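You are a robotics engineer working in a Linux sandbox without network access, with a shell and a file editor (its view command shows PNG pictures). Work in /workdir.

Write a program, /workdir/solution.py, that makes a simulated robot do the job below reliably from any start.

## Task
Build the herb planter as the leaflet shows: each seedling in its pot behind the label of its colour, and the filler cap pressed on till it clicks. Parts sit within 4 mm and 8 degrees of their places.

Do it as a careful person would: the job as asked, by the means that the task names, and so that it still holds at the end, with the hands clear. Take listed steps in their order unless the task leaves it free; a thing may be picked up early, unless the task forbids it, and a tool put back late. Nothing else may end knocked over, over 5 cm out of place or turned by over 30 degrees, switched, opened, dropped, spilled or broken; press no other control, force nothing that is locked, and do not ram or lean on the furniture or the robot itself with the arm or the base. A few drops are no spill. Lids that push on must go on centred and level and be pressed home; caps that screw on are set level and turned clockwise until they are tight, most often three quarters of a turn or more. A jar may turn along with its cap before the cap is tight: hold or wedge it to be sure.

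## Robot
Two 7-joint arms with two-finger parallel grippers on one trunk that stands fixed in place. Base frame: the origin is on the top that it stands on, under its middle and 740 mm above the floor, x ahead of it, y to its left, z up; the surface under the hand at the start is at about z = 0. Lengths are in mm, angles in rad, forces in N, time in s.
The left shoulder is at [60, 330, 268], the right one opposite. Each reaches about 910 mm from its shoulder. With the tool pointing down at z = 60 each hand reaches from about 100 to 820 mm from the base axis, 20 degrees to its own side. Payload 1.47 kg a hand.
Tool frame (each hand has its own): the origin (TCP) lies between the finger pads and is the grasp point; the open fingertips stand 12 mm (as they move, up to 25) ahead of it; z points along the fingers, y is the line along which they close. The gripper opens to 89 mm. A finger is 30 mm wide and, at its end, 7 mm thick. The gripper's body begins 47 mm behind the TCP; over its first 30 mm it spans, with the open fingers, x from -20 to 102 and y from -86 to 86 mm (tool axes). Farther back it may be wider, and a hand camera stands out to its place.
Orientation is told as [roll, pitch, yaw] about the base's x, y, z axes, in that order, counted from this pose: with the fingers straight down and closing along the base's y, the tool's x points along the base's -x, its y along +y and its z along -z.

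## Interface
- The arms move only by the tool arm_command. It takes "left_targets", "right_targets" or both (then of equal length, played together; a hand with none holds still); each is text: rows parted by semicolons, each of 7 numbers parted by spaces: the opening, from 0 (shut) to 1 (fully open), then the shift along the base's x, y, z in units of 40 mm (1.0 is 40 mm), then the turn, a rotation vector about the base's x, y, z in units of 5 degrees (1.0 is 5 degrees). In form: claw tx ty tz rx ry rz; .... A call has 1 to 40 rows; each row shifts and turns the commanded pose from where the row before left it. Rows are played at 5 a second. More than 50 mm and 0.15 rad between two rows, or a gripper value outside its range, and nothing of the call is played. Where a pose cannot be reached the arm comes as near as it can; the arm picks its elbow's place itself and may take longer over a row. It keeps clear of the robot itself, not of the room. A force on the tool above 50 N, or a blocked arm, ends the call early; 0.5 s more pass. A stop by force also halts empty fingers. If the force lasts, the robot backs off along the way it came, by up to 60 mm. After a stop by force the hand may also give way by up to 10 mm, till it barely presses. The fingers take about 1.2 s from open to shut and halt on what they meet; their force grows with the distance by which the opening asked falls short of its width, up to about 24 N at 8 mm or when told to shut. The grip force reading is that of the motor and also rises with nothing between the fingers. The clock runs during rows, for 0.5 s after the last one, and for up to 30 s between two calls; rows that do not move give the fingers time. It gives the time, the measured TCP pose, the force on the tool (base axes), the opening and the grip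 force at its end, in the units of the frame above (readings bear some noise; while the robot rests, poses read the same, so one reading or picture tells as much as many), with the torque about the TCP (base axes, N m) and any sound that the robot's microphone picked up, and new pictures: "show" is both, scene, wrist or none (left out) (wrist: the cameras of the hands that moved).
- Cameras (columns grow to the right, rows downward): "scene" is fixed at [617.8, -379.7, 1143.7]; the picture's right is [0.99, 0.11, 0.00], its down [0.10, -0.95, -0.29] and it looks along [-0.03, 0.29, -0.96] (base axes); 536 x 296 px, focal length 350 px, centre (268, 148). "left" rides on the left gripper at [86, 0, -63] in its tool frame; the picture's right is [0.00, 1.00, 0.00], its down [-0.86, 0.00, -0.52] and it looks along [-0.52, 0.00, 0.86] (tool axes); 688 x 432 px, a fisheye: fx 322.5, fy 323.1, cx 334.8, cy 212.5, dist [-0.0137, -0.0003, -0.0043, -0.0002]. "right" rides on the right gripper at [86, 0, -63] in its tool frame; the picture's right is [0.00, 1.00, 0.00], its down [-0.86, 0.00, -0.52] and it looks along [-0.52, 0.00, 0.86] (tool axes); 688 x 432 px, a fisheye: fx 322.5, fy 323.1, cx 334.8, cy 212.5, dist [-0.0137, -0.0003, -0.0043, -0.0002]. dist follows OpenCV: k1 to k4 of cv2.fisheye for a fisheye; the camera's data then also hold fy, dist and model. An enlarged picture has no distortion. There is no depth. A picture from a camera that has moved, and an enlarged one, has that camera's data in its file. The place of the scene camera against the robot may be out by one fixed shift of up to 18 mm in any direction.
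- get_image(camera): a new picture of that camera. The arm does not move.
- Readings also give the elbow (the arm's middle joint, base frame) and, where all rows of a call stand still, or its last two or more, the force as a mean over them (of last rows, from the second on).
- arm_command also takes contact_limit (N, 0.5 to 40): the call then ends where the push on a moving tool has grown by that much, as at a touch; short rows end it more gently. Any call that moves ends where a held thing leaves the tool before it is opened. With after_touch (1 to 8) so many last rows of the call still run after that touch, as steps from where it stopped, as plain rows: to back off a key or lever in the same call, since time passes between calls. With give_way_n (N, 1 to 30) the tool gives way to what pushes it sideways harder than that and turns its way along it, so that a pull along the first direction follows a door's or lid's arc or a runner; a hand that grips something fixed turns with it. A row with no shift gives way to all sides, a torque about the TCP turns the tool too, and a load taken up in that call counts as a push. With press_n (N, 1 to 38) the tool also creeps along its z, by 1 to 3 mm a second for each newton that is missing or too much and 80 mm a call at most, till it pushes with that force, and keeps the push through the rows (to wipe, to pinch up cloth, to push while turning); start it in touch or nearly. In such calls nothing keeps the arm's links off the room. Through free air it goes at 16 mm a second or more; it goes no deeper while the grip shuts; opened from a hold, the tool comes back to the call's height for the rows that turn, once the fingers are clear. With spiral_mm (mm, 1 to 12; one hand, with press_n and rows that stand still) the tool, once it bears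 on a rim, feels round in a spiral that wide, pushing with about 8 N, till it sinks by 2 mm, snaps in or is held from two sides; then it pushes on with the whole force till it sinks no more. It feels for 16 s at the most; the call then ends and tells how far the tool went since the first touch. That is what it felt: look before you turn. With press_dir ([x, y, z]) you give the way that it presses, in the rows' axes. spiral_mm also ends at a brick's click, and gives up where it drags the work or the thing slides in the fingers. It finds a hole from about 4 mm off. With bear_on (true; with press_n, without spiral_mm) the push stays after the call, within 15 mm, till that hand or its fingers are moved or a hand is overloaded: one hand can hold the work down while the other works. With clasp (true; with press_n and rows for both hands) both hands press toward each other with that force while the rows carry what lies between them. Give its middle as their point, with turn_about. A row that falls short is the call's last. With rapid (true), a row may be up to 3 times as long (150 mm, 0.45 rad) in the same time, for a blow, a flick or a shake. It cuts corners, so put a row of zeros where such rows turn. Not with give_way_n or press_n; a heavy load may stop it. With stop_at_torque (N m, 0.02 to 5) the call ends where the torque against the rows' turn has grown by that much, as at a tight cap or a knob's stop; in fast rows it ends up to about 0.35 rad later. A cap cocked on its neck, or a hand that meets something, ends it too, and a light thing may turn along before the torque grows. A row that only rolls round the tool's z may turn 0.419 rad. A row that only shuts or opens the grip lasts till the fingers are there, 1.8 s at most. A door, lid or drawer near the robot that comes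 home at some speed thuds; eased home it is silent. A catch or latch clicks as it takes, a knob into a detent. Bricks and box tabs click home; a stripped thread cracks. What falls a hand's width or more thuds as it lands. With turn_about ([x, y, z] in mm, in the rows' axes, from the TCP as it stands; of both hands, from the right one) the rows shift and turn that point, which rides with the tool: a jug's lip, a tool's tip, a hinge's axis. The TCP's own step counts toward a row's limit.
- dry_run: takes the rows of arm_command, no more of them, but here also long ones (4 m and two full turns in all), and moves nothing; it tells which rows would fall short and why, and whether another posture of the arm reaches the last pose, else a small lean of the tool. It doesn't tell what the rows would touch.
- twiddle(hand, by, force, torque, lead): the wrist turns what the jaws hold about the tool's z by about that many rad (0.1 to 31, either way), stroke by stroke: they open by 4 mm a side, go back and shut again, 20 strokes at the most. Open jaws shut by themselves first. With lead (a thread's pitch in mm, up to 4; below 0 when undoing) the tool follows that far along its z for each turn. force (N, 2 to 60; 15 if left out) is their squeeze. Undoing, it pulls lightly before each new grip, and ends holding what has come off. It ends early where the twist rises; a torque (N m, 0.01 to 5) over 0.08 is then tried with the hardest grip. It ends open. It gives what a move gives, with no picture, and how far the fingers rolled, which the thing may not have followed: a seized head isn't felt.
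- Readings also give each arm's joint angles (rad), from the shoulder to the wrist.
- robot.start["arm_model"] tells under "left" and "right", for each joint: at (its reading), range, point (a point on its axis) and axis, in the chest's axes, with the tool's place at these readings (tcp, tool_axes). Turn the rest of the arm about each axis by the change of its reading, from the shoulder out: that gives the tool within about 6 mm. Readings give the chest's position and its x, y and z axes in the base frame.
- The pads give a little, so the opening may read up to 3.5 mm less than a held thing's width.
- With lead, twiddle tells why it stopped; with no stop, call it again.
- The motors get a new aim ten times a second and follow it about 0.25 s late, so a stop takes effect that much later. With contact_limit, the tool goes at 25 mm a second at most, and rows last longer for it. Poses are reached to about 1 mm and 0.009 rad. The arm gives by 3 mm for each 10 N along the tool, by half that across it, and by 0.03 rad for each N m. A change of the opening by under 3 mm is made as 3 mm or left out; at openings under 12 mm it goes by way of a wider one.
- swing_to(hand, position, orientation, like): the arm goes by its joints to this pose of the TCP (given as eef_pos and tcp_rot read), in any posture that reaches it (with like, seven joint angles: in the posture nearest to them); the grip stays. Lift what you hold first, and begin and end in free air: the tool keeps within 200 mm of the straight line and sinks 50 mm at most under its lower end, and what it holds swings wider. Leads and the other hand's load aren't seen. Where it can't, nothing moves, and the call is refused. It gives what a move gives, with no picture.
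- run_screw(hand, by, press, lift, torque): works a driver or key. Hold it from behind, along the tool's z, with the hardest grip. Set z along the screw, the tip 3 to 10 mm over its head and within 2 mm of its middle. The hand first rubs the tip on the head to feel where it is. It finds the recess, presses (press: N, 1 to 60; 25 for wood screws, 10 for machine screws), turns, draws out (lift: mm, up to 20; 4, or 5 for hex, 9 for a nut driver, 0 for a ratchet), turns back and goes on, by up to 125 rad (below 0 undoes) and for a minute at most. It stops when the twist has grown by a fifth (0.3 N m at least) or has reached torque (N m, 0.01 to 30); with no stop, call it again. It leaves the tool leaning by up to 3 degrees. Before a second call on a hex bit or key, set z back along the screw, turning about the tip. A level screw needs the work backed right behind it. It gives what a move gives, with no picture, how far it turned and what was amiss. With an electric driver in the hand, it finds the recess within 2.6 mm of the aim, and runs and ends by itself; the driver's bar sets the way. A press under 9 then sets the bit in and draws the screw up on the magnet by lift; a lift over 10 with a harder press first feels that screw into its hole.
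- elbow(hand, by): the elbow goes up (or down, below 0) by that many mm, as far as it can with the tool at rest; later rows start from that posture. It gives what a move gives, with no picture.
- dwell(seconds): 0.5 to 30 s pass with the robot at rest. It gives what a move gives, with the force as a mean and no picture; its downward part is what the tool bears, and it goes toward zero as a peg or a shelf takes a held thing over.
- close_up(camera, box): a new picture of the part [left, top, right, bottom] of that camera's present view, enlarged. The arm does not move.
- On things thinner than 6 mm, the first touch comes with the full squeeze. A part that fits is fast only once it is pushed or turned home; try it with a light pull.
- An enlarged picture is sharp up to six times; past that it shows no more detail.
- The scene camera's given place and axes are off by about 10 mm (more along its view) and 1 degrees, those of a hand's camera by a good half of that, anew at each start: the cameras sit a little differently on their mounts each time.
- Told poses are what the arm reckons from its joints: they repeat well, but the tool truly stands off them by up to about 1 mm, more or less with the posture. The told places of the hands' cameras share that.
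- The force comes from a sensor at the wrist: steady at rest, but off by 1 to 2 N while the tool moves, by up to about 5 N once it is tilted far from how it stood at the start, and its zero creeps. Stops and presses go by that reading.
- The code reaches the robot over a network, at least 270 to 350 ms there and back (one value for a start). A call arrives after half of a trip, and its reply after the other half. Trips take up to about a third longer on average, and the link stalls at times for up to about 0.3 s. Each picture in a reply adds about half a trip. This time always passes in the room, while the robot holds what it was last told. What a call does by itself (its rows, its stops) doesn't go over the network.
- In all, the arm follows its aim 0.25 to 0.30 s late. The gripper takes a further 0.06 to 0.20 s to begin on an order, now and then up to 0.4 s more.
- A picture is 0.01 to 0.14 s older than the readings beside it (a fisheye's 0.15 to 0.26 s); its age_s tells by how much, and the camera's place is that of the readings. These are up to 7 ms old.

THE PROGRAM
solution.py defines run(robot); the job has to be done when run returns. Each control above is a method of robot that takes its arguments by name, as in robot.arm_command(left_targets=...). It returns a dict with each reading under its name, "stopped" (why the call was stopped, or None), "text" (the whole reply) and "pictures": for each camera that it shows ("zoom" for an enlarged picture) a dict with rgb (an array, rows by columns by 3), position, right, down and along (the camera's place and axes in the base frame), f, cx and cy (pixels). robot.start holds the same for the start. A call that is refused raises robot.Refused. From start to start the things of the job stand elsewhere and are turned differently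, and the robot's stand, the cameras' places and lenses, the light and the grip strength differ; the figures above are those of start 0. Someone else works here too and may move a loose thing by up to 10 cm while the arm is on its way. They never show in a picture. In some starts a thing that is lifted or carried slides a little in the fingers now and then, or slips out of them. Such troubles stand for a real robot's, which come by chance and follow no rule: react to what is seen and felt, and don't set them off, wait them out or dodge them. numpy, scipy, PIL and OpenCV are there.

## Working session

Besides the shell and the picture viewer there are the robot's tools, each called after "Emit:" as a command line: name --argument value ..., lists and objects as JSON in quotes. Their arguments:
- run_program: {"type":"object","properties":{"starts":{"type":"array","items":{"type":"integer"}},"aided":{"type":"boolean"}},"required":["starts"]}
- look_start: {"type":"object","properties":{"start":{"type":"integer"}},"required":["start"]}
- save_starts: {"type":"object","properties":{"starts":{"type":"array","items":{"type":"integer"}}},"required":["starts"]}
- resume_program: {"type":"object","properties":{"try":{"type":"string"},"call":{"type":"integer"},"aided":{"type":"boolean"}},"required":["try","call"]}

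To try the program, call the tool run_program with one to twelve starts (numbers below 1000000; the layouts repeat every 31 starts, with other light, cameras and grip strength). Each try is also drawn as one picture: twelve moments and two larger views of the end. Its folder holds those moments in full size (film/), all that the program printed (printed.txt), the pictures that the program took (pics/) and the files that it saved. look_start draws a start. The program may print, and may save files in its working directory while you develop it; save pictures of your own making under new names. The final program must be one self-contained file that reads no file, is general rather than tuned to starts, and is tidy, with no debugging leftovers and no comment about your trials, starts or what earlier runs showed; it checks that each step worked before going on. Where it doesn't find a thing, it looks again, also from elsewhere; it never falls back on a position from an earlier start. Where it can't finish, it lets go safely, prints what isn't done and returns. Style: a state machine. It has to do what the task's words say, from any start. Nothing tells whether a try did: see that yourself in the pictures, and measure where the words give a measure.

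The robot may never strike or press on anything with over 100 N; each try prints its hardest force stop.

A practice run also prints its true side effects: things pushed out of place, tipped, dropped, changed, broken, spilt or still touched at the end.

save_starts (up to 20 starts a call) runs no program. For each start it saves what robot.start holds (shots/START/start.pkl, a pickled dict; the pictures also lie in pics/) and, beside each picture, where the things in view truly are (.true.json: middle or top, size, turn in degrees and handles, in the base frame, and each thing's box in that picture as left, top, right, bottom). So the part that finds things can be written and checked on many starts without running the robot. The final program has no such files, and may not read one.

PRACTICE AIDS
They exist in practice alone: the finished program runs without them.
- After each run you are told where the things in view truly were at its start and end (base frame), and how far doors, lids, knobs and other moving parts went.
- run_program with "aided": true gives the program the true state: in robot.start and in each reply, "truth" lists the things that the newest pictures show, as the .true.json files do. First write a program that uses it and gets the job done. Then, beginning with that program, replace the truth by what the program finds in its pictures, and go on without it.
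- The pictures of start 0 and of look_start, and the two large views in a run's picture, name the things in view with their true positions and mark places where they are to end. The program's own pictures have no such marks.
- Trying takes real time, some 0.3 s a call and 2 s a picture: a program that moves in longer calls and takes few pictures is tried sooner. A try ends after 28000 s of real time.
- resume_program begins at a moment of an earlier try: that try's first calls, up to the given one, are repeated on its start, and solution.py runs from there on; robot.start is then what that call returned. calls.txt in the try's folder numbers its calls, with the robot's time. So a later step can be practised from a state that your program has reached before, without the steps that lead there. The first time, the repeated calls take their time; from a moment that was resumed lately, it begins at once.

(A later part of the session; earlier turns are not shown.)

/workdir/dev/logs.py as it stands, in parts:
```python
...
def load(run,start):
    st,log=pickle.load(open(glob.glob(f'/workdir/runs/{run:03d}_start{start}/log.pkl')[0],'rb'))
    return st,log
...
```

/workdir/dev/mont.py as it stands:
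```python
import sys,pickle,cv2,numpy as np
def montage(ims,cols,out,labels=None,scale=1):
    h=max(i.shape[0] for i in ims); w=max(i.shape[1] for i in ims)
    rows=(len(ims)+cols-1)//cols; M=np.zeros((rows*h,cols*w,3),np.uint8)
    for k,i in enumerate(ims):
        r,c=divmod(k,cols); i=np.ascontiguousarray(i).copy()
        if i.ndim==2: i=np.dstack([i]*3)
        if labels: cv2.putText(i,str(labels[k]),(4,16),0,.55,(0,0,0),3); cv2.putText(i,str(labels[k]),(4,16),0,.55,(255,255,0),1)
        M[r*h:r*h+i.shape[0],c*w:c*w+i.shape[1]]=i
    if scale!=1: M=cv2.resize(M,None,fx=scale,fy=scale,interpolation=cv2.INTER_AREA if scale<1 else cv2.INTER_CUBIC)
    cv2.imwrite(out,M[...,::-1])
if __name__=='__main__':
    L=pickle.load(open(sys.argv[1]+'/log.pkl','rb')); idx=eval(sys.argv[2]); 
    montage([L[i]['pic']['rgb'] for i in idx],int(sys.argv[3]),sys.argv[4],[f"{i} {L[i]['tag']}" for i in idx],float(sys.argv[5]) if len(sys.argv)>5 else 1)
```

```bash
cd /workdir; head -120 runs/009_start11/trace.txt | cut -c1-220
```

```text
[  0    0s p0] > prepare
[  3    9s p0] > survey
[ 21   39s p6] search deck 1 [(array([431.,  42.,  23.]), 1, np.float64(0.63))]
[ 21   39s p6] > calibrate
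[ 36   82s p11] calibration views [np.float64(0.66), np.float64(0.57), np.float64(0.71), np.float64(0.74), np.float64(0.73), np.float64(0.69), np.float64(0.72), np.float64(0.67), np.float64(0.65), np.float64(0.76), np.fl
[ 36   82s p11] calibrated (430.0 41.5 22.1) r(0.2 -0.0 0.0) 0.7 mount (1.9 -3.2 -4.8) r(-0.4 -0.6 -0.5) [0.97 1.   1.03]
[ 36   82s p11] > map_parts
[ 36   82s p11] search trough 1 [(array([430., -96.,  34.]), 0, np.float64(0.71))]
[ 36   82s p11] search pot 3 [(array([ 225., -118.,   29.]), 1, np.float64(0.73)), (array([225.,  71.,  30.]), 0, np.float64(0.74)), (array([216., -22.,  20.]), 2, np.float64(0.59))]
[ 36   82s p11] search cloche 3 [(array([ 121., -213.,   44.]), 1, np.float64(0.51)), (array([115., -24.,  48.]), 1, np.float64(0.62)), (array([147., 119.,  49.]), 1, np.float64(0.56))]
[ 36   82s p11] search gauge 1 [(array([765.,  27.,  48.]), 1, np.float64(0.52))]
[ 36   82s p11] search cap 1 [(array([765., -74.,  20.]), 0, np.float64(0.75))]
[ 36   82s p11] search green seedling 1 [(array([620., -23.,  44.]), 0, np.float64(0.84))]
[ 36   82s p11] search green label 1 [(array([ 692., -118.,   30.]), 3, np.float64(0.49))]
[ 36   82s p11] search purple seedling 1 [(array([ 620., -119.,   44.]), 0, np.float64(0.86))]
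[ 36   82s p11] search purple label 1 [(array([692.,  73.,  31.]), 4, np.float64(0.5))]
[ 36   82s p11] search yellow seedling 1 [(array([620.,  72.,  45.]), 0, np.float64(0.8))]
[ 36   82s p11] search yellow label 1 [(array([691., -25.,  31.]), 5, np.float64(0.59))]
[ 36   82s p11] > choose
[ 37   82s p11] plan trough [430. -96.  34.] cost 0.0 w 11 take (430.1 -146.2 55.1) r(-0.0 0.0 -180.0) leave (428.0 -331.5 45.1) r(0.0 0.0 180.0) [0] 4
[ 37   82s p11] > approach
[ 39  109s p12] look (432.6 -96.7 11.4) r(1.2 -0.1 180.0) E0.80 C0.93 truth [430.0, -96.0, 35.0] yaw 0.0 tilt 0
[ 41  112s p13] look (437.1 -97.9 12.0) r(2.2 -0.1 180.0) E0.75 C0.87 truth [430.0, -96.0, 35.0] yaw 0.0 tilt 0
[ 41  112s p13] both (434.2 -97.2 11.6) r(1.5 -0.1 179.9)
[ 41  112s p13] > grasp
[ 43  117s p13] descend 42.2 left -0.2 F [-0.2 -0.1  0. ]  None
[ 44  119s p13] shut 11.2 27.9 F [ 0.1 -1.6 -0.2] off [ 0.42  0.19 -0.12]
[ 44  119s p13] > lift
[ 46  121s p14] in hand (-0.0 1.5 -5.3) r(2.5 0.1 -0.1) E0.78 C0.80 w 11.5 27.2
[ 46  121s p14] > carry
[ 47  126s p14] > align
[ 48  126s p15] in hand (0.5 -2.2 -24.8) r(1.9 0.2 0.0) E0.64 C0.76 w 14.0 28.0
[ 48  126s p15] miss [-0.07 -7.52  8.11] askew 2.0
[ 50  129s p16] in hand (1.0 -2.3 -25.8) r(1.8 0.1 0.0) E0.61 C0.72 w 14.0 27.9
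[ 50  129s p16] miss [-0.37 -0.33  1.94] askew 0.3
[ 52  131s p17] in hand (0.1 -2.4 -26.0) r(1.8 0.2 0.1) E0.60 C0.72 w 14.0 28.0
[ 52  131s p17] miss [-0.39  0.49  0.54] askew 0.1
[ 54  134s p18] in hand (-1.1 -2.4 -26.0) r(1.8 0.2 0.1) E0.60 C0.71 w 14.0 27.7
[ 54  134s p18] miss [-1.23 -0.02  0.5 ] askew 0.1
[ 56  136s p19] in hand (-1.4 -2.4 -26.2) r(1.8 0.2 0.1) E0.61 C0.73 w 14.0 27.9
[ 56  136s p19] miss [-0.48  0.19 -0.76] askew 0.1
[ 57  139s p19] > insert
[ 58  141s p19] descend 8.3 left 0.3 F [ -0.6  -0.6 -10.7]  None
[ 58  141s p19] insert early 0.0 short -2.2
[ 58  141s p19] > release
[ 60  145s p19] > check
[ 61  145s p20] check (2.3 4.0 -8.6) r(-0.2 0.0 0.1) E0.66 C0.97 truth [423.0, -291.0, 25.0] yaw 0.0 tilt 0
[ 61  145s p20] > choose
[ 62  145s p20] plan deck [430.  41.  32.] cost 0.1 w 28 take (440.0 55.4 42.2) r(0.0 0.2 -90.0) leave (435.6 -271.2 53.5) r(0.0 0.2 -89.9) [0] 4
[ 62  145s p20] > approach
[ 64  152s p21] look (430.4 41.2 21.8) r(-0.1 -0.1 0.0) E0.67 C0.93 truth [430.0, 41.0, 32.0] yaw 0.0 tilt 0
[ 66  154s p22] look (430.3 41.4 22.1) r(-0.1 -0.1 0.0) E0.80 C0.87 truth [430.0, 41.0, 32.0] yaw 0.0 tilt 0
[ 66  154s p22] both (430.3 41.4 22.0) r(-0.1 -0.1 0.0)
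[ 66  154s p22] > grasp
[ 68  159s p22] descend 34.5 left 0.8 F [-0.4 -0.4  0. ]  None
[ 69  162s p22] shut 27.7 27.8 F [ 0.   0.  -0.2] off [-0.08 -0.19  0.55]
[ 69  162s p22] > lift
[ 71  163s p23] in hand (0.2 -0.4 -0.4) r(0.1 0.2 -0.2) E0.78 C0.79 w 27.7 27.6
[ 71  163s p23] > carry
[ 72  168s p23] > align
[ 73  168s p24] in hand (0.2 -0.4 -0.5) r(0.1 0.2 -0.2) E0.80 C0.82 w 27.7 28.4
[ 73  168s p24] planter (422.8 -290.7 -9.8) r(-0.7 -0.0 0.2) E0.38 C0.76
[ 73  168s p24] miss [ -3.25  -6.09 -10.29] askew 0.9
[ 75  171s p25] in hand (0.2 -0.3 -0.5) r(0.2 0.2 -0.2) E0.69 C0.81 w 27.7 27.9
[ 75  171s p25] planter (423.2 -290.1 -10.6) r(0.3 -0.0 0.1) E0.36 C0.73
[ 75  171s p25] miss [ 1.51 -0.61 -1.11] askew 0.9
[ 77  173s p26] in hand (0.2 -0.3 -0.4) r(0.2 0.2 -0.1) E0.68 C0.81 w 27.7 28.5
[ 77  173s p26] planter (423.2 -289.9 -11.7) r(0.8 0.1 0.1) E0.34 C0.70
[ 77  173s p26] search trough 1 [(array([ 423., -290.,   25.]), 0, np.float64(0.81))]
[ 77  173s p26] miss [-0.83  0.32 10.88] askew 0.9
[ 79  177s p27] in hand (0.2 -0.4 -0.5) r(0.1 0.2 -0.1) E0.80 C0.84 w 27.7 28.0
[ 79  177s p27] planter (423.1 -290.7 0.4) r(-0.6 0.0 0.1) E0.69 C0.85
[ 79  177s p27] miss [0.01 0.23 0.58] askew 0.1
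[ 79  177s p27] > insert
[ 80  180s p27] descend 13.5 left 2.0 F [-0.5 -0.2  0.9] stopped in row 7 (right hand): the force on the tool changed by as muc None
[ 80  180s p27] insert early 0.0 short -0.5
[ 80  180s p27] > release
[ 82  184s p27] > check
[ 83  184s p28] planter (423.5 -290.9 -0.5) r(-0.2 0.1 0.1) E0.77 C0.53
[ 83  184s p28] check (-0.9 0.8 -0.0) r(0.1 -0.2 0.2) E0.77 C0.95 truth [423.0, -290.0, 52.0] yaw 0.0 tilt 0
[ 83  184s p28] > choose
[ 84  184s p28] plan pot [225.  71.  30.] cost 0.6 w 49 take (226.6 72.8 63.2) r(0.2 -9.6 -135.0) leave (329.2 -274.7 74.8) r(0.1 -10.0 -134.8) [0] 166
[ 84  184s p28] > approach
[ 86  191s p29] look (224.9 71.3 9.4) r(0.5 -0.2 0.0) E0.70 C0.96 truth [225.0, 71.0, 30.0] yaw 0.0 tilt 0
[ 88  194s p30] look (225.3 71.3 9.8) r(0.4 -0.2 0.0) E0.79 C0.87 truth [225.0, 71.0, 30.0] yaw 0.0 tilt 0
[ 88  194s p30] both (225.2 71.3 9.7) r(0.4 -0.2 0.0)
[ 88  194s p30] > grasp
[ 90  198s p30] descend 21.9 left 0.3 F [-0.3 -0.2  0. ]  None
[ 91  200s p30] shut 48.7 27.3 F [-0.4 -0.3  0.2] off [0.34 0.   0.64]
[ 91  200s p30] > lift
[ 93  202s p31] in hand (0.3 -0.4 -0.1) r(-0.4 -0.2 0.0) E0.70 C0.84 w 48.7 27.2
[ 93  202s p31] > carry
[ 94  207s p31] > align
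[ 95  207s p32] in hand (-1.0 -1.7 -4.0) r(1.5 -2.3 -0.0) E0.57 C0.86 w 48.7 27.3
[ 95  207s p32] planter (422.8 -290.1 41.6) r(0.0 0.0 0.2) E0.84 C0.98
[ 95  207s p32] miss [ 1.15  0.52 -4.53] askew 3.0
[ 97  209s p33] in hand (-1.1 -1.7 -4.1) r(1.4 -2.3 -0.0) E0.55 C0.84 w 48.7 26.5
[ 97  209s p33] planter (422.7 -290.0 41.8) r(0.1 0.0 0.2) E0.84 C0.99
[ 97  209s p33] miss [ 0.03  0.21 -0.27] askew 0.2
[ 97  209s p33] > insert
[ 98  213s p33] descend 33.8 left 1.3 F [-0.8  0.1 -0.6] stopped in row 10 (right hand): the force on the tool changed by as mu None
[ 98  213s p33] insert early 0.0 short -1.2
[ 98  213s p33] > release
[100  217s p33] > check
[101  217s p34] planter (423.6 -289.6 41.6) r(0.1 0.1 0.1) E0.84 C0.94
[101  217s p34] check (0.1 0.4 -0.9) r(0.0 0.2 -0.0) E0.79 C0.94 truth [329.0, -275.0, 42.0] yaw 0.0 tilt 0
[101  217s p34] > choose
[102  217s p34] plan pot [216. -22.  20.] cost 0.2 w 49 take (214.6 -21.8 50.9) r(0.3 1.6 -165.0) leave (398.6 -275.7 73.0) r(-0.1 -0.0 -134.9) [0] 142
[102  217s p34] > approach
[104  223s p35] look (224.8 -23.7 8.5) r(0.3 -0.6 0.0) E0.68 C0.94 truth [225.0, -24.0, 30.0] yaw 0.0 tilt 0
[104  223s p35] search pot 1 [(array([225., -24.,  29.]), 0, np.float64(0.75))]
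[104  223s p35] > choose
[105  223s p35] plan pot [225. -24.  29.] cost 0.1 w 49 take (224.5 -23.9 60.3) r(0.2 0.5 -135.0) leave (398.6 -275.7 73.0) r(-0.1 -0.0 -134.9) [0] 159
[105  223s p35] > approach
[107  228s p36] look (225.4 -23.8 9.4) r(0.3 -0.4 0.0) E0.72 C0.96 truth [225.0, -24.0, 30.0] yaw 0.0 tilt 0
[109  231s p37] look (225.1 -23.3 9.7) r(0.6 -0.3 0.0) E0.71 C0.92 truth [225.0, -24.0, 30.0] yaw 0.0 tilt 0
[109  231s p37] both (225.2 -23.4 9.7) r(0.6 -0.3 0.0)
[109  231s p37] > grasp
[111  235s p37] descend 23.0 left -0.3 F [-0.5 -0.2 -0.2]  None
[112  237s p37] shut 48.7 27.4 F [-0.7 -0.1  0.3] off [-0.18 -0.5  -0.34]
```

```bash
cd /workdir; grep -v planter runs/009_start7/trace.txt | cut -c1-190 | awk '/plan green seedling/{f=1} f' | head -150
```

```text
[219  400s p76] plan green seedling [619. -24.  44.] cost 0.4 w 32 take (619.5 -24.1 68.7) r(-0.2 0.0 -120.0) leave (340.6 -257.3 84.0) r(0.0 -0.5 -119.9) [0] 147
[219  400s p76] > approach
[221  405s p77] look (619.4 -24.3 9.0) r(-0.1 0.3 0.0) E0.79 C0.86 truth [620.0, -24.0, 44.0] yaw 0.0 tilt 0
[223  408s p78] look (619.5 -24.4 8.6) r(-0.1 0.2 0.0) E0.85 C0.87 truth [620.0, -24.0, 44.0] yaw 0.0 tilt 0
[223  408s p78] both (619.4 -24.4 8.5) r(-0.1 0.2 0.0)
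[223  408s p78] > grasp
[225  413s p78] descend 45.5 left -0.5 F [-0.4  0.2 -0.1]  None
[226  415s p78] shut 29.6 1.3 F [-0.4  0.   0.3] off [-0.01 -0.15 -0.15]
[226  415s p78] > lift
[228  417s p79] in hand (-1.0 -2.4 -1.8) r(0.4 -0.4 -0.0) E0.64 C0.49 w 29.6 0.7
[228  417s p79] > carry
[229  422s p79] > align
[230  422s p80] in hand (-1.9 -3.5 -4.6) r(1.3 -1.0 -0.0) E0.53 C0.62 w 29.6 1.1
[230  422s p80] miss [ 0.54  0.64 -6.12] askew 0.9
[232  424s p81] in hand (-2.5 -4.1 -7.0) r(2.4 -1.6 -0.0) E0.58 C0.58 w 29.6 1.3
[232  424s p81] miss [1.18 0.99 2.38] askew 1.0
[234  427s p82] in hand (-2.7 -4.5 -7.8) r(2.7 -1.8 -0.0) E0.60 C0.57 w 29.6 1.0
[234  427s p82] miss [0.53 0.   0.88] askew 0.5
[236  430s p83] in hand (-2.7 -4.6 -8.1) r(2.8 -1.9 -0.1) E0.58 C0.52 w 29.6 1.0
[236  430s p83] miss [-0.42  0.64  0.25] askew 0.4
[238  432s p84] in hand (-2.8 -4.7 -8.3) r(2.8 -1.8 -0.1) E0.59 C0.51 w 29.6 1.3
[238  432s p84] miss [-0.04 -0.19 -0.11] askew 0.2
[238  432s p84] > insert
[239  436s p84] descend 43.6 left 0.2 F [-0.9 -0.7  0.4]  None
[239  436s p84] insert early 0.0 short -2.3
[239  436s p84] > release
[241  440s p84] > check
[242  440s p85] check (0.6 0.7 -0.3) r(0.2 0.6 0.0) E0.61 C0.85 truth [343.0, -257.0, 60.0] yaw -4.0 tilt 0
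[242  440s p85] > choose
[243  440s p85] plan purple seedling [ 619. -119.   44.] cost 0.4 w 32 take (619.3 -118.7 68.3) r(-0.1 -0.4 -165.0) leave (409.4 -257.0 83.9) r(0.1 -0.3 -164.8) [0] 170
[243  440s p85] > approach
[245  446s p86] look (619.1 -119.1 8.4) r(-0.0 0.2 0.0) E0.81 C0.89 truth [620.0, -119.0, 44.0] yaw 0.0 tilt 0
[247  448s p87] look (619.0 -118.9 8.5) r(0.0 0.1 0.0) E0.83 C0.83 truth [620.0, -119.0, 44.0] yaw 0.0 tilt 0
[247  448s p87] both (619.1 -118.9 8.6) r(-0.0 0.1 0.0)
[247  448s p87] > grasp
[249  454s p87] descend 45.4 left 0.5 F [-0.4  0.2 -0.2]  None
[250  455s p87] shut 28.8 1.9 F [-0.2  0.1  0.5] off [0.59 0.72 0.79]
[250  455s p87] > lift
[252  457s p88] in hand (-7.9 -2.6 -14.0) r(0.4 -5.1 -0.1) E0.74 C0.46 w 28.8 2.0
[252  457s p88] > carry
[253  462s p88] > align
[254  462s p89] in hand (-7.9 -2.5 -14.3) r(0.4 -5.5 -0.1) E0.58 C0.52 w 28.8 1.6
[254  462s p89] miss [ 0.29 -1.63 -8.37] askew 0.7
[256  464s p90] in hand (-7.7 -2.5 -14.3) r(0.4 -5.7 -0.1) E0.65 C0.52 w 28.8 1.8
[256  464s p90] miss [-0.18 -0.02  0.5 ] askew 0.7
[256  464s p90] > insert
[257  467s p90] descend 43.0 left 25.7 F [-0.3  0.1 -0.3] stopped in row 6 (right hand): the force on the tool changed by as muc None
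[257  467s p90] insert early 0.0 short 23.2
[258  468s p90] > carry
[259  471s p90] > align
[260  471s p91] in hand (-5.0 -1.7 -10.3) r(2.1 -12.5 -0.4) E0.50 C0.32 w 28.8 1.7
[260  471s p91] > recover
[262  475s p91] > choose
[266  480s p92] search purple seedling 1 []
[269  486s p93] search purple seedling 1 []
[272  494s p94] search purple seedling 1 [(array([ 383., -294.,   68.]), 105, np.float64(0.54))]
[272  494s p94] > choose_detour
[273  494s p94] detour right purple seedling cost 7.0 w 32 take (381.8 -298.6 83.7) r(-14.7 -9.3 -163.9) leave (617.3 -119.2 44.0) r(0.0 -10.1 -170.3)
[273  494s p94] > approach
[275  507s p95] look (414.9 -288.2 75.8) r(-179.6 74.3 9.9) E0.69 C0.73 truth [384.0, -295.0, 68.0] yaw -72.0 tilt 107
[277  510s p96] look (414.9 -288.4 76.5) r(-179.6 73.7 9.8) E0.67 C0.61 truth [384.0, -295.0, 68.0] yaw -72.0 tilt 107
[277  510s p96] both (415.0 -288.4 76.6) r(-179.5 73.8 9.9)
[277  510s p96] > grasp
[279  515s p96] descend 50.3 left -0.2 F [ 0.6  0.6 -0.2]  None
[280  517s p96] shut 36.0 1.3 F [0.3 0.6 0. ] off [ 0.28 -0.87 -0.32]
[282  521s p96] > choose
[282  521s p96] > choose_detour
[283  521s p96] detour right purple seedling cost 7.2 w 32 take (381.5 -298.2 83.0) r(-14.7 -8.0 -164.2) leave (617.0 -119.3 44.0) r(-0.2 -8.8 -170.6)
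[283  521s p96] > approach
[285  530s p97] look (415.1 -288.1 75.4) r(-177.9 74.8 10.8) E0.71 C0.72 truth [384.0, -294.0, 67.0] yaw -73.0 tilt 106
[287  532s p98] look (415.3 -288.2 75.5) r(-178.2 74.7 10.7) E0.70 C0.64 truth [384.0, -294.0, 67.0] yaw -73.0 tilt 106
[287  532s p98] both (415.2 -288.2 75.3) r(-178.1 74.8 10.7)
[287  532s p98] > grasp
[289  538s p98] descend 50.9 left 0.2 F [0.2 0.5 0.2]  None
[290  540s p98] shut 29.1 1.3 F [0.4 0.4 0.1] off [0.31 0.84 0.17]
[290  540s p98] > lift
[292  541s p99] in hand (0.1 -0.1 2.1) r(0.3 2.4 0.0) E0.62 C0.92 w 29.1 1.4
[292  541s p99] > carry
[293  546s p99] > align
[294  546s p100] in hand (0.7 -0.1 3.5) r(0.5 1.9 0.0) E0.55 C0.91 w 29.1 1.4
[294  546s p100] miss [ 0.89 -0.12 -7.74] askew 0.6
[296  549s p101] in hand (0.5 0.1 2.8) r(0.6 2.0 0.0) E0.48 C0.93 w 29.1 1.3
[296  549s p101] miss [-0.51 -0.22 -0.65] askew 0.4
[298  551s p102] in hand (0.5 -0.0 2.7) r(0.6 2.0 0.0) E0.46 C0.94 w 29.1 1.3
[298  551s p102] miss [-0.1   0.11 -0.21] askew 0.4
[298  551s p102] > insert
[299  554s p102] descend 7.7 left 0.9 F [-0.2  0.7  1.9] stopped in row 4 (right hand): the held thing left the tool; the comma None
[299  554s p102] insert early 0.0 short -1.6
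[299  554s p102] > release
[301  558s p102] > check
[302  558s p103] check (6.7 -1.8 -4.9) r(-1.7 -5.3 0.1) E0.61 C0.59 truth [625.0, -119.0, 26.0] yaw -80.0 tilt 90
[302  558s p103] > choose
[302  558s p103] > choose_detour
[303  558s p103] detour right purple seedling cost 3.5 w 32 take (614.6 -119.9 39.3) r(-0.2 55.6 -170.4) leave (239.2 -114.9 50.8) r(0.0 -45.0 -165.0)
[303  558s p103] > approach
[305  569s p104] look (658.2 -113.6 26.9) r(111.1 74.1 -60.1) E0.72 C0.50 truth [625.0, -119.0, 26.0] yaw -80.0 tilt 90
[307  572s p105] look (657.9 -113.8 26.2) r(101.8 74.8 -69.1) E0.71 C0.52 truth [625.0, -119.0, 26.0] yaw -80.0 tilt 90
[307  572s p105] both (657.8 -113.8 26.1) r(100.1 74.9 -70.7)
[307  572s p105] > grasp
[309  577s p105] descend 42.5 left 0.7 F [ 1.  -0.3 -2.4]  None
[310  579s p105] shut 29.6 0.9 F [ 1.2 -0.8 -2.2] off [-0.05  0.08  0.59]
[310  579s p105] > lift
[312  580s p106] in hand (0.9 1.0 0.4) r(0.3 -3.4 0.0) E0.62 C0.43 w 29.6 0.9
[312  580s p106] > carry
[313  586s p106] > align
[314  586s p107] in hand (-0.5 1.7 0.7) r(0.4 -2.8 0.0) E0.57 C0.04 w 29.6 1.0
[314  586s p107] > recover
[316  590s p107] > choose
[320  597s p108] search purple seedling 1 [(array([ 220., -117.,   40.]), 0, np.float64(0.84))]
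[324  603s p109] plan purple seedling [ 220. -117.   40.] cost 1.0 w 32 take (222.3 -115.4 67.0) r(-0.1 -10.0 -135.0) leave (412.1 -255.0 86.5) r(-0.1 -10.7 -135.1) [0] 140
[324  603s p109] > approach
[326  611s p110] look (222.5 -117.9 7.3) r(0.1 0.1 0.0) E0.85 C0.88 truth [224.0, -117.0, 44.0] yaw -86.0 tilt 0
[328  613s p111] look (222.8 -117.6 9.0) r(0.0 0.0 0.0) E0.86 C0.81 truth [224.0, -117.0, 44.0] yaw -86.0 tilt 0
[328  613s p111] both (223.0 -117.4 9.3) r(-0.0 0.1 0.0)
[328  613s p111] > grasp
[330  618s p111] descend 44.1 left -0.4 F [-0.3 -0.2  0.4]  None
[331  620s p111] shut 29.6 2.1 F [-0.2 -0.2  1.2] off [-0.26 -0.33 -0.22]
[331  620s p111] > lift
[333  622s p112] in hand (-4.0 -4.9 -8.0) r(4.4 -6.3 -0.3) E0.68 C0.46 w 29.6 1.7
[333  622s p112] > carry
[334  626s p112] > align
[335  626s p113] in hand (-4.4 -5.1 -7.9) r(4.0 -5.9 -0.3) E0.50 C0.57 w 29.6 1.7
[335  626s p113] miss [ -0.17  -0.47 -10.06] askew 0.8
[337  629s p114] in hand (-4.0 -4.7 -8.3) r(4.7 -6.7 -0.4) E0.51 C0.56 w 29.6 1.4
[337  629s p114] miss [ 0.23 -0.22  0.54] askew 0.7
[337  629s p114] > insert
[338  633s p114] descend 43.0 left 11.7 F [-0.5 -0.2  0.3] stopped in row 9 (right hand): the force on the tool changed by as muc None
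[338  633s p114] insert early 0.0 short 9.2
[339  634s p114] > carry
[340  637s p114] > align
[341  637s p115] in hand (-12.1 -12.4 -5.3) r(-2.7 1.5 -0.0) E0.60 C0.58 w 29.6 0.8
[341  637s p115] miss [  8.09   6.24 -13.57] askew 11.2
[343  640s p116] in hand (-11.6 -11.6 -4.5) r(-2.4 2.0 -0.0) E0.53 C0.49 w 29.6 1.1
[343  640s p116] miss [-0.91 -0.61 -0.14] askew 0.6
[345  642s p117] in hand (-11.3 -11.2 -3.5) r(-2.6 2.7 -0.1) E0.48 C0.43 w 29.6 0.9
[345  642s p117] miss [-0.24 -0.52 -1.29] askew 0.8
[347  645s p118] in hand (-6.3 -5.6 -11.9) r(10.5 -9.1 -0.7) E0.46 C0.49 w 29.6 1.3
[347  645s p118] miss [-5.3  -6.28  8.4 ] askew 17.4
[349  648s p119] in hand (-12.3 -12.4 -5.0) r(-2.8 2.2 -0.0) E0.51 C0.67 w 29.6 0.9
[349  648s p119] miss [ 4.87  5.33 -9.61] askew 17.4
[350  651s p119] > insert
[351  653s p119] descend 53.1 left 21.1 F [-0.1 -0.1 -0.2] stopped in row 9 (right hand): the force on the tool changed by as muc None
[351  653s p119] insert early 0.0 short 18.6
[352  655s p119] > carry
[353  657s p119] > align
[354  657s p120] in hand (-19.8 -19.8 -0.7) r(-12.6 11.7 -1.3) E0.55 C0.27 w 29.6 0.5
[354  657s p120] > recover
[356  662s p120] > choose
[360  668s p121] search purple seedling 1 []
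[363  674s p122] search purple seedling 1 [(array([ 412., -260.,   62.]), 0, np.float64(0.6))]
```

```bash
cd /workdir/dev; cat logs.py off.py t5.py; python3 - <<'E'
import pickle
st,log=pickle.load(open('/workdir/runs/009_start11/log.pkl','rb'))
for i,(n,k,r) in enumerate(log[44:49]):
    print(n,{a:b for a,b in r.items() if a not in('pictures','text','truth')})
print(log[47][2].get('truth'))
E
```

```text
import pickle,glob,cv2,numpy as np,sys
sys.path.insert(0,'/workdir/dev')
from mont import montage
def load(run,start):
    st,log=pickle.load(open(glob.glob(f'/workdir/runs/{run:03d}_start{start}/log.pkl')[0],'rb'))
    return st,log
def decode(p): return dict(p,rgb=cv2.imdecode(p['rgb'],1))
def pics(run,start):
    st,log=load(run,start); out=[]; rd=st
    for i,(n,k,r) in enumerate(log):
        if 'clock' in r and 'right_eef_pos' in r: rd=r
        for c,p in (r.get('pictures') or {}).items(): out.append(dict(call=i,cam=c,pic=decode(p),rd=rd,truth=r.get('truth')))
    return st,out
if __name__=='__main__':
    st,P=pics(int(sys.argv[1]),int(sys.argv[2])); idx=eval(sys.argv[3])
    montage([P[i]['pic']['rgb'] for i in idx],int(sys.argv[4]),'/tmp/m1.png',list(idx),float(sys.argv[5]) if len(sys.argv)>5 else 1)
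from logs import *
import sol; from sol import *
import time
np.set_printoptions(suppress=True,precision=2,linewidth=170)
class FakeRobot:
    def __init__(s,st): s.start=st
def views_of(run,start):
    st,P=pics(run,start); arms={h:Arm(FakeRobot(st),h) for h in('left','right')}; V=[]
    for p in P:
        a=arms[p['cam']]; a.reading=p['rd']; v=View(a,p['pic']); v.truth=p['truth']; V.append(v)
    return arms,V
def draw(view,items,visible=None):
    im=view.rgb.copy(); visible=visible or (lambda v,P:v.read(v.clear,v.project(P))>0)
    im=cv2.resize(im,None,fx=2,fy=2,interpolation=cv2.INTER_CUBIC)
    for shape,pose in items:
        o=Outline(view,shape,pose,visible)
        for u in view.project(carried(pose,o.points)): cv2.circle(im,(int(round(u[0]*2+.5)),int(round(u[1]*2+.5))),0,(255,0,255),-1)
    return im
def pr(T):
    return '(%.1f %.1f %.1f) r(%.1f %.1f %.1f)'%(*T[:3,3],*Rotation.from_matrix(T[:3,:3]).as_euler('xyz',degrees=True))
SETS=[(7,0),(7,14),(8,2),(8,5),(8,7),(8,8),(8,10),(8,16)]
vis=lambda v,P:v.read(v.clear,v.project(P))>0
def fresh(v):
    for k in('clear','beyond_load','colours','edge_maps'): v.__dict__.pop(k,None)
def calibrated(run,start,D=[None],n=11):
    D[0]=D[0] or deck_shape()
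    arms,V=views_of(run,start); C=V[:n]
    ms=[fit(D[0],shift(430,41,24),(6,6,6,1,1,2),[v],vis) for v in C]
    ok=[m.good and Outline(v,D[0],m.pose,vis).share>.5 for v,m in zip(C,ms)]
    C=[v for v,o in zip(C,ok) if o]
    m=calibrate(arms['right'],D[0],C,[m.pose for m,o in zip(ms,ok) if o],vis)
    px=np.vstack([v.read(v.rgb,v.project(carried(m.pose,Outline(v,D[0],m.pose,vis).skin['white']))) for v in C]).astype(float)
    px=px[(px.max(1)<245)&(px.min(1)>150)]; w=np.median(px/px.mean(1,keepdims=True),0); arms['right'].white_balance=1/w
    for v in V: fresh(v)
    m.used=C
    return arms,V,m
def truths(V):
    T={}
    for v in V:
        for t in v.truth: T[(t['name'],tuple(t['centre']))]=t
    return list(T.values())
NAME={'basil seedling':'green seedling','perilla seedling':'purple seedling','marjoram seedling':'yellow seedling','basil label':'green label','perilla label':'purple label','marjoram label':'yellow label','pot':'pot','cloche':'cloche','gauge':'gauge','cap':'cap','trough':'trough','deck':'deck'}
def kname(t):
    k=[v for k,v in NAME.items() if k in t['name']]; return k[0] if k else None
def err(part,T):
    c=[t for t in T if kname(t)==part.kind.name]
    if not c: return None,None
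    t=min(c,key=lambda t:norm(part.middle-t['centre'])); return part.middle-t['centre'],t
from off import *
K=catalogue(); S=K['cloche'].shape; ims=[]
def crop(v,shape,pose,sc=5,R=48):
    c=v.project(carried(pose,[shape.size*(0,0,.5)]))[0]; R=int(R*v.scale_at(pose[:3,3]+(0,0,30))*1.15); k=380/(2*R)
    M=np.array([[k,0,190-k*c[0]],[0,k,190-k*c[1]]]); im=cv2.warpAffine(v.rgb,M,(380,380),flags=cv2.INTER_CUBIC); im2=im.copy()
    o=Outline(v,shape,pose,vis); u=v.project(carried(pose,o.points)); sc=(v.read(v.edge_maps[0],u)*o.doubled).sum(1)
    for p,q in zip(u,sc): cv2.circle(im2,tuple((M@np.r_[p,1]).round().astype(int).tolist()),1,(0,255,0) if q>.4 else (255,0,255),-1)
    return [im,im2]
if __name__=='__main__':
  arms,V,m=calibrated(7,14)
  for k,P in((4,shift(115,-119,10)),(3,shift(115,-24,10))):
    mm=fit(S,P,(2,2,2,.7,.7,.1),[V[3],V[4],V[2]],vis); ims+=crop(V[k],S,mm.pose)
  R=Room(arms.values()); R.parts.append(Part(K['deck'],m.pose)); A=R.search(K['cloche'],V[2:5]); p=[p for p in A if tilt_of(p.pose)>45][0]; ims+=crop(V[3],S,p.pose)+crop(V[2],S,p.pose)
  arms,V,m=calibrated(8,2); mm=fit(S,shift(115,-24,10),(2,2,2,.7,.7,.1),[V[3],V[4],V[2]],vis); ims+=crop(V[4],S,mm.pose)
  arms,V,m=calibrated(8,5); R=Room(arms.values()); R.parts.append(Part(K['deck'],m.pose)); A=R.search(K['cloche'],V[2:5]); p=max(A,key=lambda p:p.middle[1]); print(pr(p.pose),p.match); ims+=crop(V[3],S,p.pose)
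  montage(ims,4,'/tmp/m1.png')
arm_command {'stopped': None, 'clock': 120.9, 'left_eef_pos': [309.9, 389.8, 330.1], 'left_tcp_rot': [0.004, 0.0, -2.932], 'left_contact_force': [0.2, -0.3, 0.1], 'left_moment': [0.03, 0.03, 0.0], 'left_gripper_width': 88.8, 'left_grip_force': 0.1, 'left_joint angles': [-0.225, -0.764, -0.009, 2.382, -0.002, 1.524, -0.023], 'left_elbow': [-100.9, 294.0, 515.8], 'right_eef_pos': [433.6, -146.3, 82.9], 'right_tcp_rot': [0.051, -0.005, -3.14], 'right_contact_force': [-0.3, -0.2, -12.5], 'right_moment': [-0.58, -0.1, -0.01], 'right_gripper_width': 11.5, 'right_grip_force': 27.2, 'right_joint angles': [-1.339, -0.363, 1.813, 2.382, 0.461, 0.754, 0.131], 'right_elbow': [83.1, -205.9, 537.9], "right joints allow a turn about the tool's z of": [3.316, -3.491], 'chest position': [0.1, -0.1, 268.2], 'chest axes': [[1.0, 0.0, -0.0002], [0.0, 1.0, 0.0], [0.0002, 0.0, 1.0]]}
get_image {'stopped': None, 'taken': ''}
arm_command {'stopped': None, 'clock': 125.9, 'left_eef_pos': [309.9, 389.8, 330.1], 'left_tcp_rot': [0.004, 0.0, -2.932], 'left_contact_force': [0.1, -0.3, 0.2], 'left_moment': [0.03, 0.02, 0.0], 'left_gripper_width': 88.8, 'left_grip_force': 0.1, 'left_joint angles': [-0.225, -0.764, -0.009, 2.382, -0.002, 1.524, -0.023], 'left_elbow': [-100.9, 294.0, 515.8], 'right_eef_pos': [429.1, -331.2, 63.3], 'right_tcp_rot': [-0.066, 0.0, -3.138], 'right_contact_force': [-0.7, 0.0, -10.4], 'right_moment': [-0.36, 0.2, 0.0], 'right_gripper_width': 14.0, 'right_grip_force': 28.0, 'right_joint angles': [-1.222, -0.035, 1.203, 2.602, 0.188, 0.56, -0.182], 'right_elbow': [109.1, -320.9, 562.0], "right joints allow a turn about the tool's z of": [3.84, -2.793], 'chest position': [0.1, -0.1, 268.2], 'chest axes': [[1.0, 0.0, -0.0002], [0.0, 1.0, 0.0001], [0.0002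, -0.0001, 1.0]]}
get_image {'stopped': None, 'taken': ''}
arm_command {'stopped': None, 'clock': 128.9, 'left_eef_pos': [309.9, 389.8, 330.1], 'left_tcp_rot': [0.004, 0.0, -2.932], 'left_contact_force': [0.1, -0.2, 0.0], 'left_mean force': [0.18, -0.27, 0.07], 'left_moment': [0.02, 0.02, 0.0], 'left_gripper_width': 88.8, 'left_grip_force': 0.1, 'left_joint angles': [-0.225, -0.764, -0.009, 2.382, -0.002, 1.524, -0.023], 'left_elbow': [-100.9, 294.0, 515.8], 'right_eef_pos': [429.5, -335.8, 72.4], 'right_tcp_rot': [-0.028, -0.002, 3.134], 'right_contact_force': [0.0, -0.2, -12.5], 'right_mean force': [-0.19, -0.23, -12.45], 'right_moment': [-0.55, -0.04, -0.01], 'right_gripper_width': 14.0, 'right_grip_force': 27.9, 'right_joint angles': [-1.215, -0.106, 1.206, 2.595, 0.229, 0.599, -0.194], 'right_elbow': [101.8, -301.1, 560.9], "right joints allow a turn about the tool's z of": [3.84, -2.967], 'chest position': [0.1, -0.1, 268.2], 'chest axes': [[1.0, 0.0, -0.0002], [0.0, 1.0, 0.0001], [0.0002, -0.0001, 1.0]]}
[{'name': 'glazed trough', 'centre': [424.0, -281.0, 32.0], 'size': [272.0, 112.0, 49.0], 'yaw': 0.0, 'tilt': 7, 'foot_top_z': [0.0, 65.0]}, {'name': 'planter deck', 'centre': [430.0, 41.0, 32.0], 'size': [258.0, 98.0, 20.0], 'yaw': 0.0, 'tilt': 0, 'foot_top_z': [22.0, 42.0]}, {'name': 'clay herb pot', 'centre': [225.0, 71.0, 30.0], 'size': [49.0, 49.0, 40.0], 'yaw': 0.0, 'tilt': 0, 'foot_top_z': [10.0, 50.0]}, {'name': 'sweet basil seedling', 'centre': [620.0, -24.0, 44.0], 'size': [32.0, 32.0, 68.0], 'yaw': 0.0, 'tilt': 0, 'foot_top_z': [10.0, 78.0]}, {'name': 'sweet basil label', 'centre': [692.0, -119.0, 31.0], 'size': [38.0, 6.0, 42.0], 'yaw': 0.0, 'tilt': 0, 'foot_top_z': [10.0, 52.0]}, {'name': 'herb cloche', 'centre': [147.0, 118.0, 50.0], 'size': [56.0, 56.0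, 80.0], 'yaw': -30.0, 'tilt': 0, 'foot_top_z': [10.0, 90.0]}, {'name': 'clay herb pot', 'centre': [225.0, -24.0, 30.0], 'size': [49.0, 49.0, 40.0], 'yaw': 0.0, 'tilt': 0, 'foot_top_z': [10.0, 50.0]}, {'name': 'red perilla seedling', 'centre': [620.0, -119.0, 44.0], 'size': [32.0, 32.0, 68.0], 'yaw': 0.0, 'tilt': 0, 'foot_top_z': [10.0, 78.0]}, {'name': 'red perilla label', 'centre': [692.0, 71.0, 31.0], 'size': [38.0, 6.0, 42.0], 'yaw': 0.0, 'tilt': 0, 'foot_top_z': [10.0, 52.0]}, {'name': 'herb cloche', 'centre': [115.0, -24.0, 50.0], 'size': [56.0, 56.0, 80.0], 'yaw': 0.0, 'tilt': 0, 'foot_top_z': [10.0, 90.0]}, {'name': 'clay herb pot', 'centre': [225.0, -119.0, 30.0], 'size': [49.0, 49.0, 40.0], 'yaw': 0.0, 'tilt': 0, 'foot_top_z': [10.0, 50.0]}, {'name': 'golden marjoram seedling', 'centre': [620.0, 71.0, 44.0], 'size': [32.0, 32.0, 68.0], 'yaw': 0.0, 'tilt': 0, 'foot_top_z': [10.0, 78.0]}, {'name': 'golden marjoram label', 'centre': [692.0, -24.0, 31.0], 'size': [38.0, 6.0, 42.0], 'yaw': 0.0, 'tilt': 0, 'foot_top_z': [10.0, 52.0]}, {'name': 'herb cloche', 'centre': [118.0, -216.0, 40.0], 'size': [56.0, 56.0, 80.0], 'yaw': -52.0, 'tilt': 0, 'foot_top_z': [0.0, 80.0]}, {'name': 'water gauge', 'centre': [765.0, 26.0, 48.0], 'size': [15.0, 15.0, 76.0], 'yaw': 0.0, 'tilt': 0, 'foot_top_z': [10.0, 86.0]}, {'name': 'filler cap', 'centre': [765.0, -74.0, 20.0], 'size': [26.0, 26.0, 19.0], 'yaw': 0.0, 'tilt': 0, 'foot_top_z': [10.0, 29.0]}]
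```

```bash
cd /workdir; ls start0/pics runs/009_start11 runs/009_start11/film | head -60; ls /tmp/*.png | head -50
```

```text
runs/009_start11:
calls.txt
film
film.png
log.pkl
pics
printed.txt
solution.py
trace.txt

runs/009_start11/film:
00_0s.png
01_18s.png
02_52s.png
03_76s.png
04_112s.png
05_143s.png
06_171s.png
07_213s.png
08_250s.png
09_295s.png
10_368s.png
11_415s.png

start0/pics:
000_left.json
000_left.png
000_right.json
000_right.png
000_scene.json
000_scene.png
/tmp/m1.png
/tmp/m2.png
```

View /workdir/start0/pics/000_scene.png

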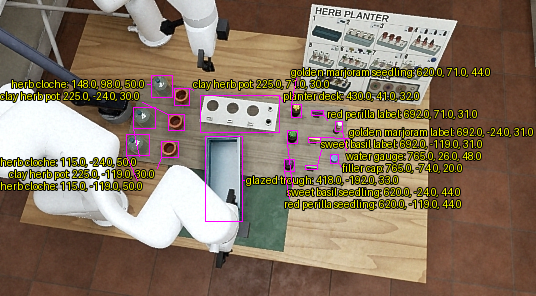

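```bash
cd /workdir; for r in runs/00[2-6]*; do echo $r; ls $r/pics | grep -v json | tr '\n' ' ' | cut -c1-600; echo; done; ls
```

```text
runs/002_start1
000_left.png 000_right.png 000_scene.png 

runs/003_start0
000_left.png 000_right.png 000_scene.png 001_zoom.png 002_zoom.png 003_zoom.png 004_zoom.png 005_zoom.png 

runs/004_start11
000_left.png 000_right.png 000_scene.png 006_right.png 007_zoom.png 012_right.png 013_zoom.png 018_right.png 019_zoom.png 024_right.png 025_zoom.png 030_right.png 031_zoom.png 036_right.png 037_zoom.png 042_right.png 043_zoom.png 048_right.png 049_zoom.png 054_right.png 055_zoom.png 060_right.png 061_zoom.png 066_right.png 067_zoom.png 068_scene.png 

runs/005_start11
000_left.png 000_right.png 000_scene.png 008_right.png 009_zoom.png 014_right.png 015_zoom.png 020_right.png 021_zoom.png 028_right.png 029_zoom.png 034_right.png 035_zoom.png 040_right.png 041_zoom.png 046_right.png 047_zoom.png 052_right.png 053_zoom.png 058_right.png 059_zoom.png 064_right.png 065_zoom.png 111_right.png 117_right.png 123_right.png 129_right.png 135_right.png 141_right.png 

runs/006_start11
000_left.png 000_right.png 000_scene.png 014_right.png 015_scene.png 018_scene.png 023_scene.png 034_right.png 035_scene.png 041_right.png 047_scene.png 065_right.png 066_zoom.png 072_right.png 079_scene.png 092_right.png 093_zoom.png 099_right.png 105_scene.png 119_right.png 120_zoom.png 125_right.png 131_scene.png 145_right.png 146_zoom.png 151_right.png 157_scene.png 170_right.png 171_zoom.png 177_right.png 182_scene.png 194_right.png 195_zoom.png 200_right.png 204_scene.png 215_scene.png 218_right.png 

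dev
pics
runs
shots
solution.py
start0
tools_truth.py
```

```bash
cd /workdir; python3 -c "
from PIL import Image
for i in range(1,6): print(Image.open(f'runs/003_start0/pics/00{i}_zoom.png').size)
"
```

```text
(536, 296)
(536, 296)
(536, 296)
(536, 296)
(536, 296)
```

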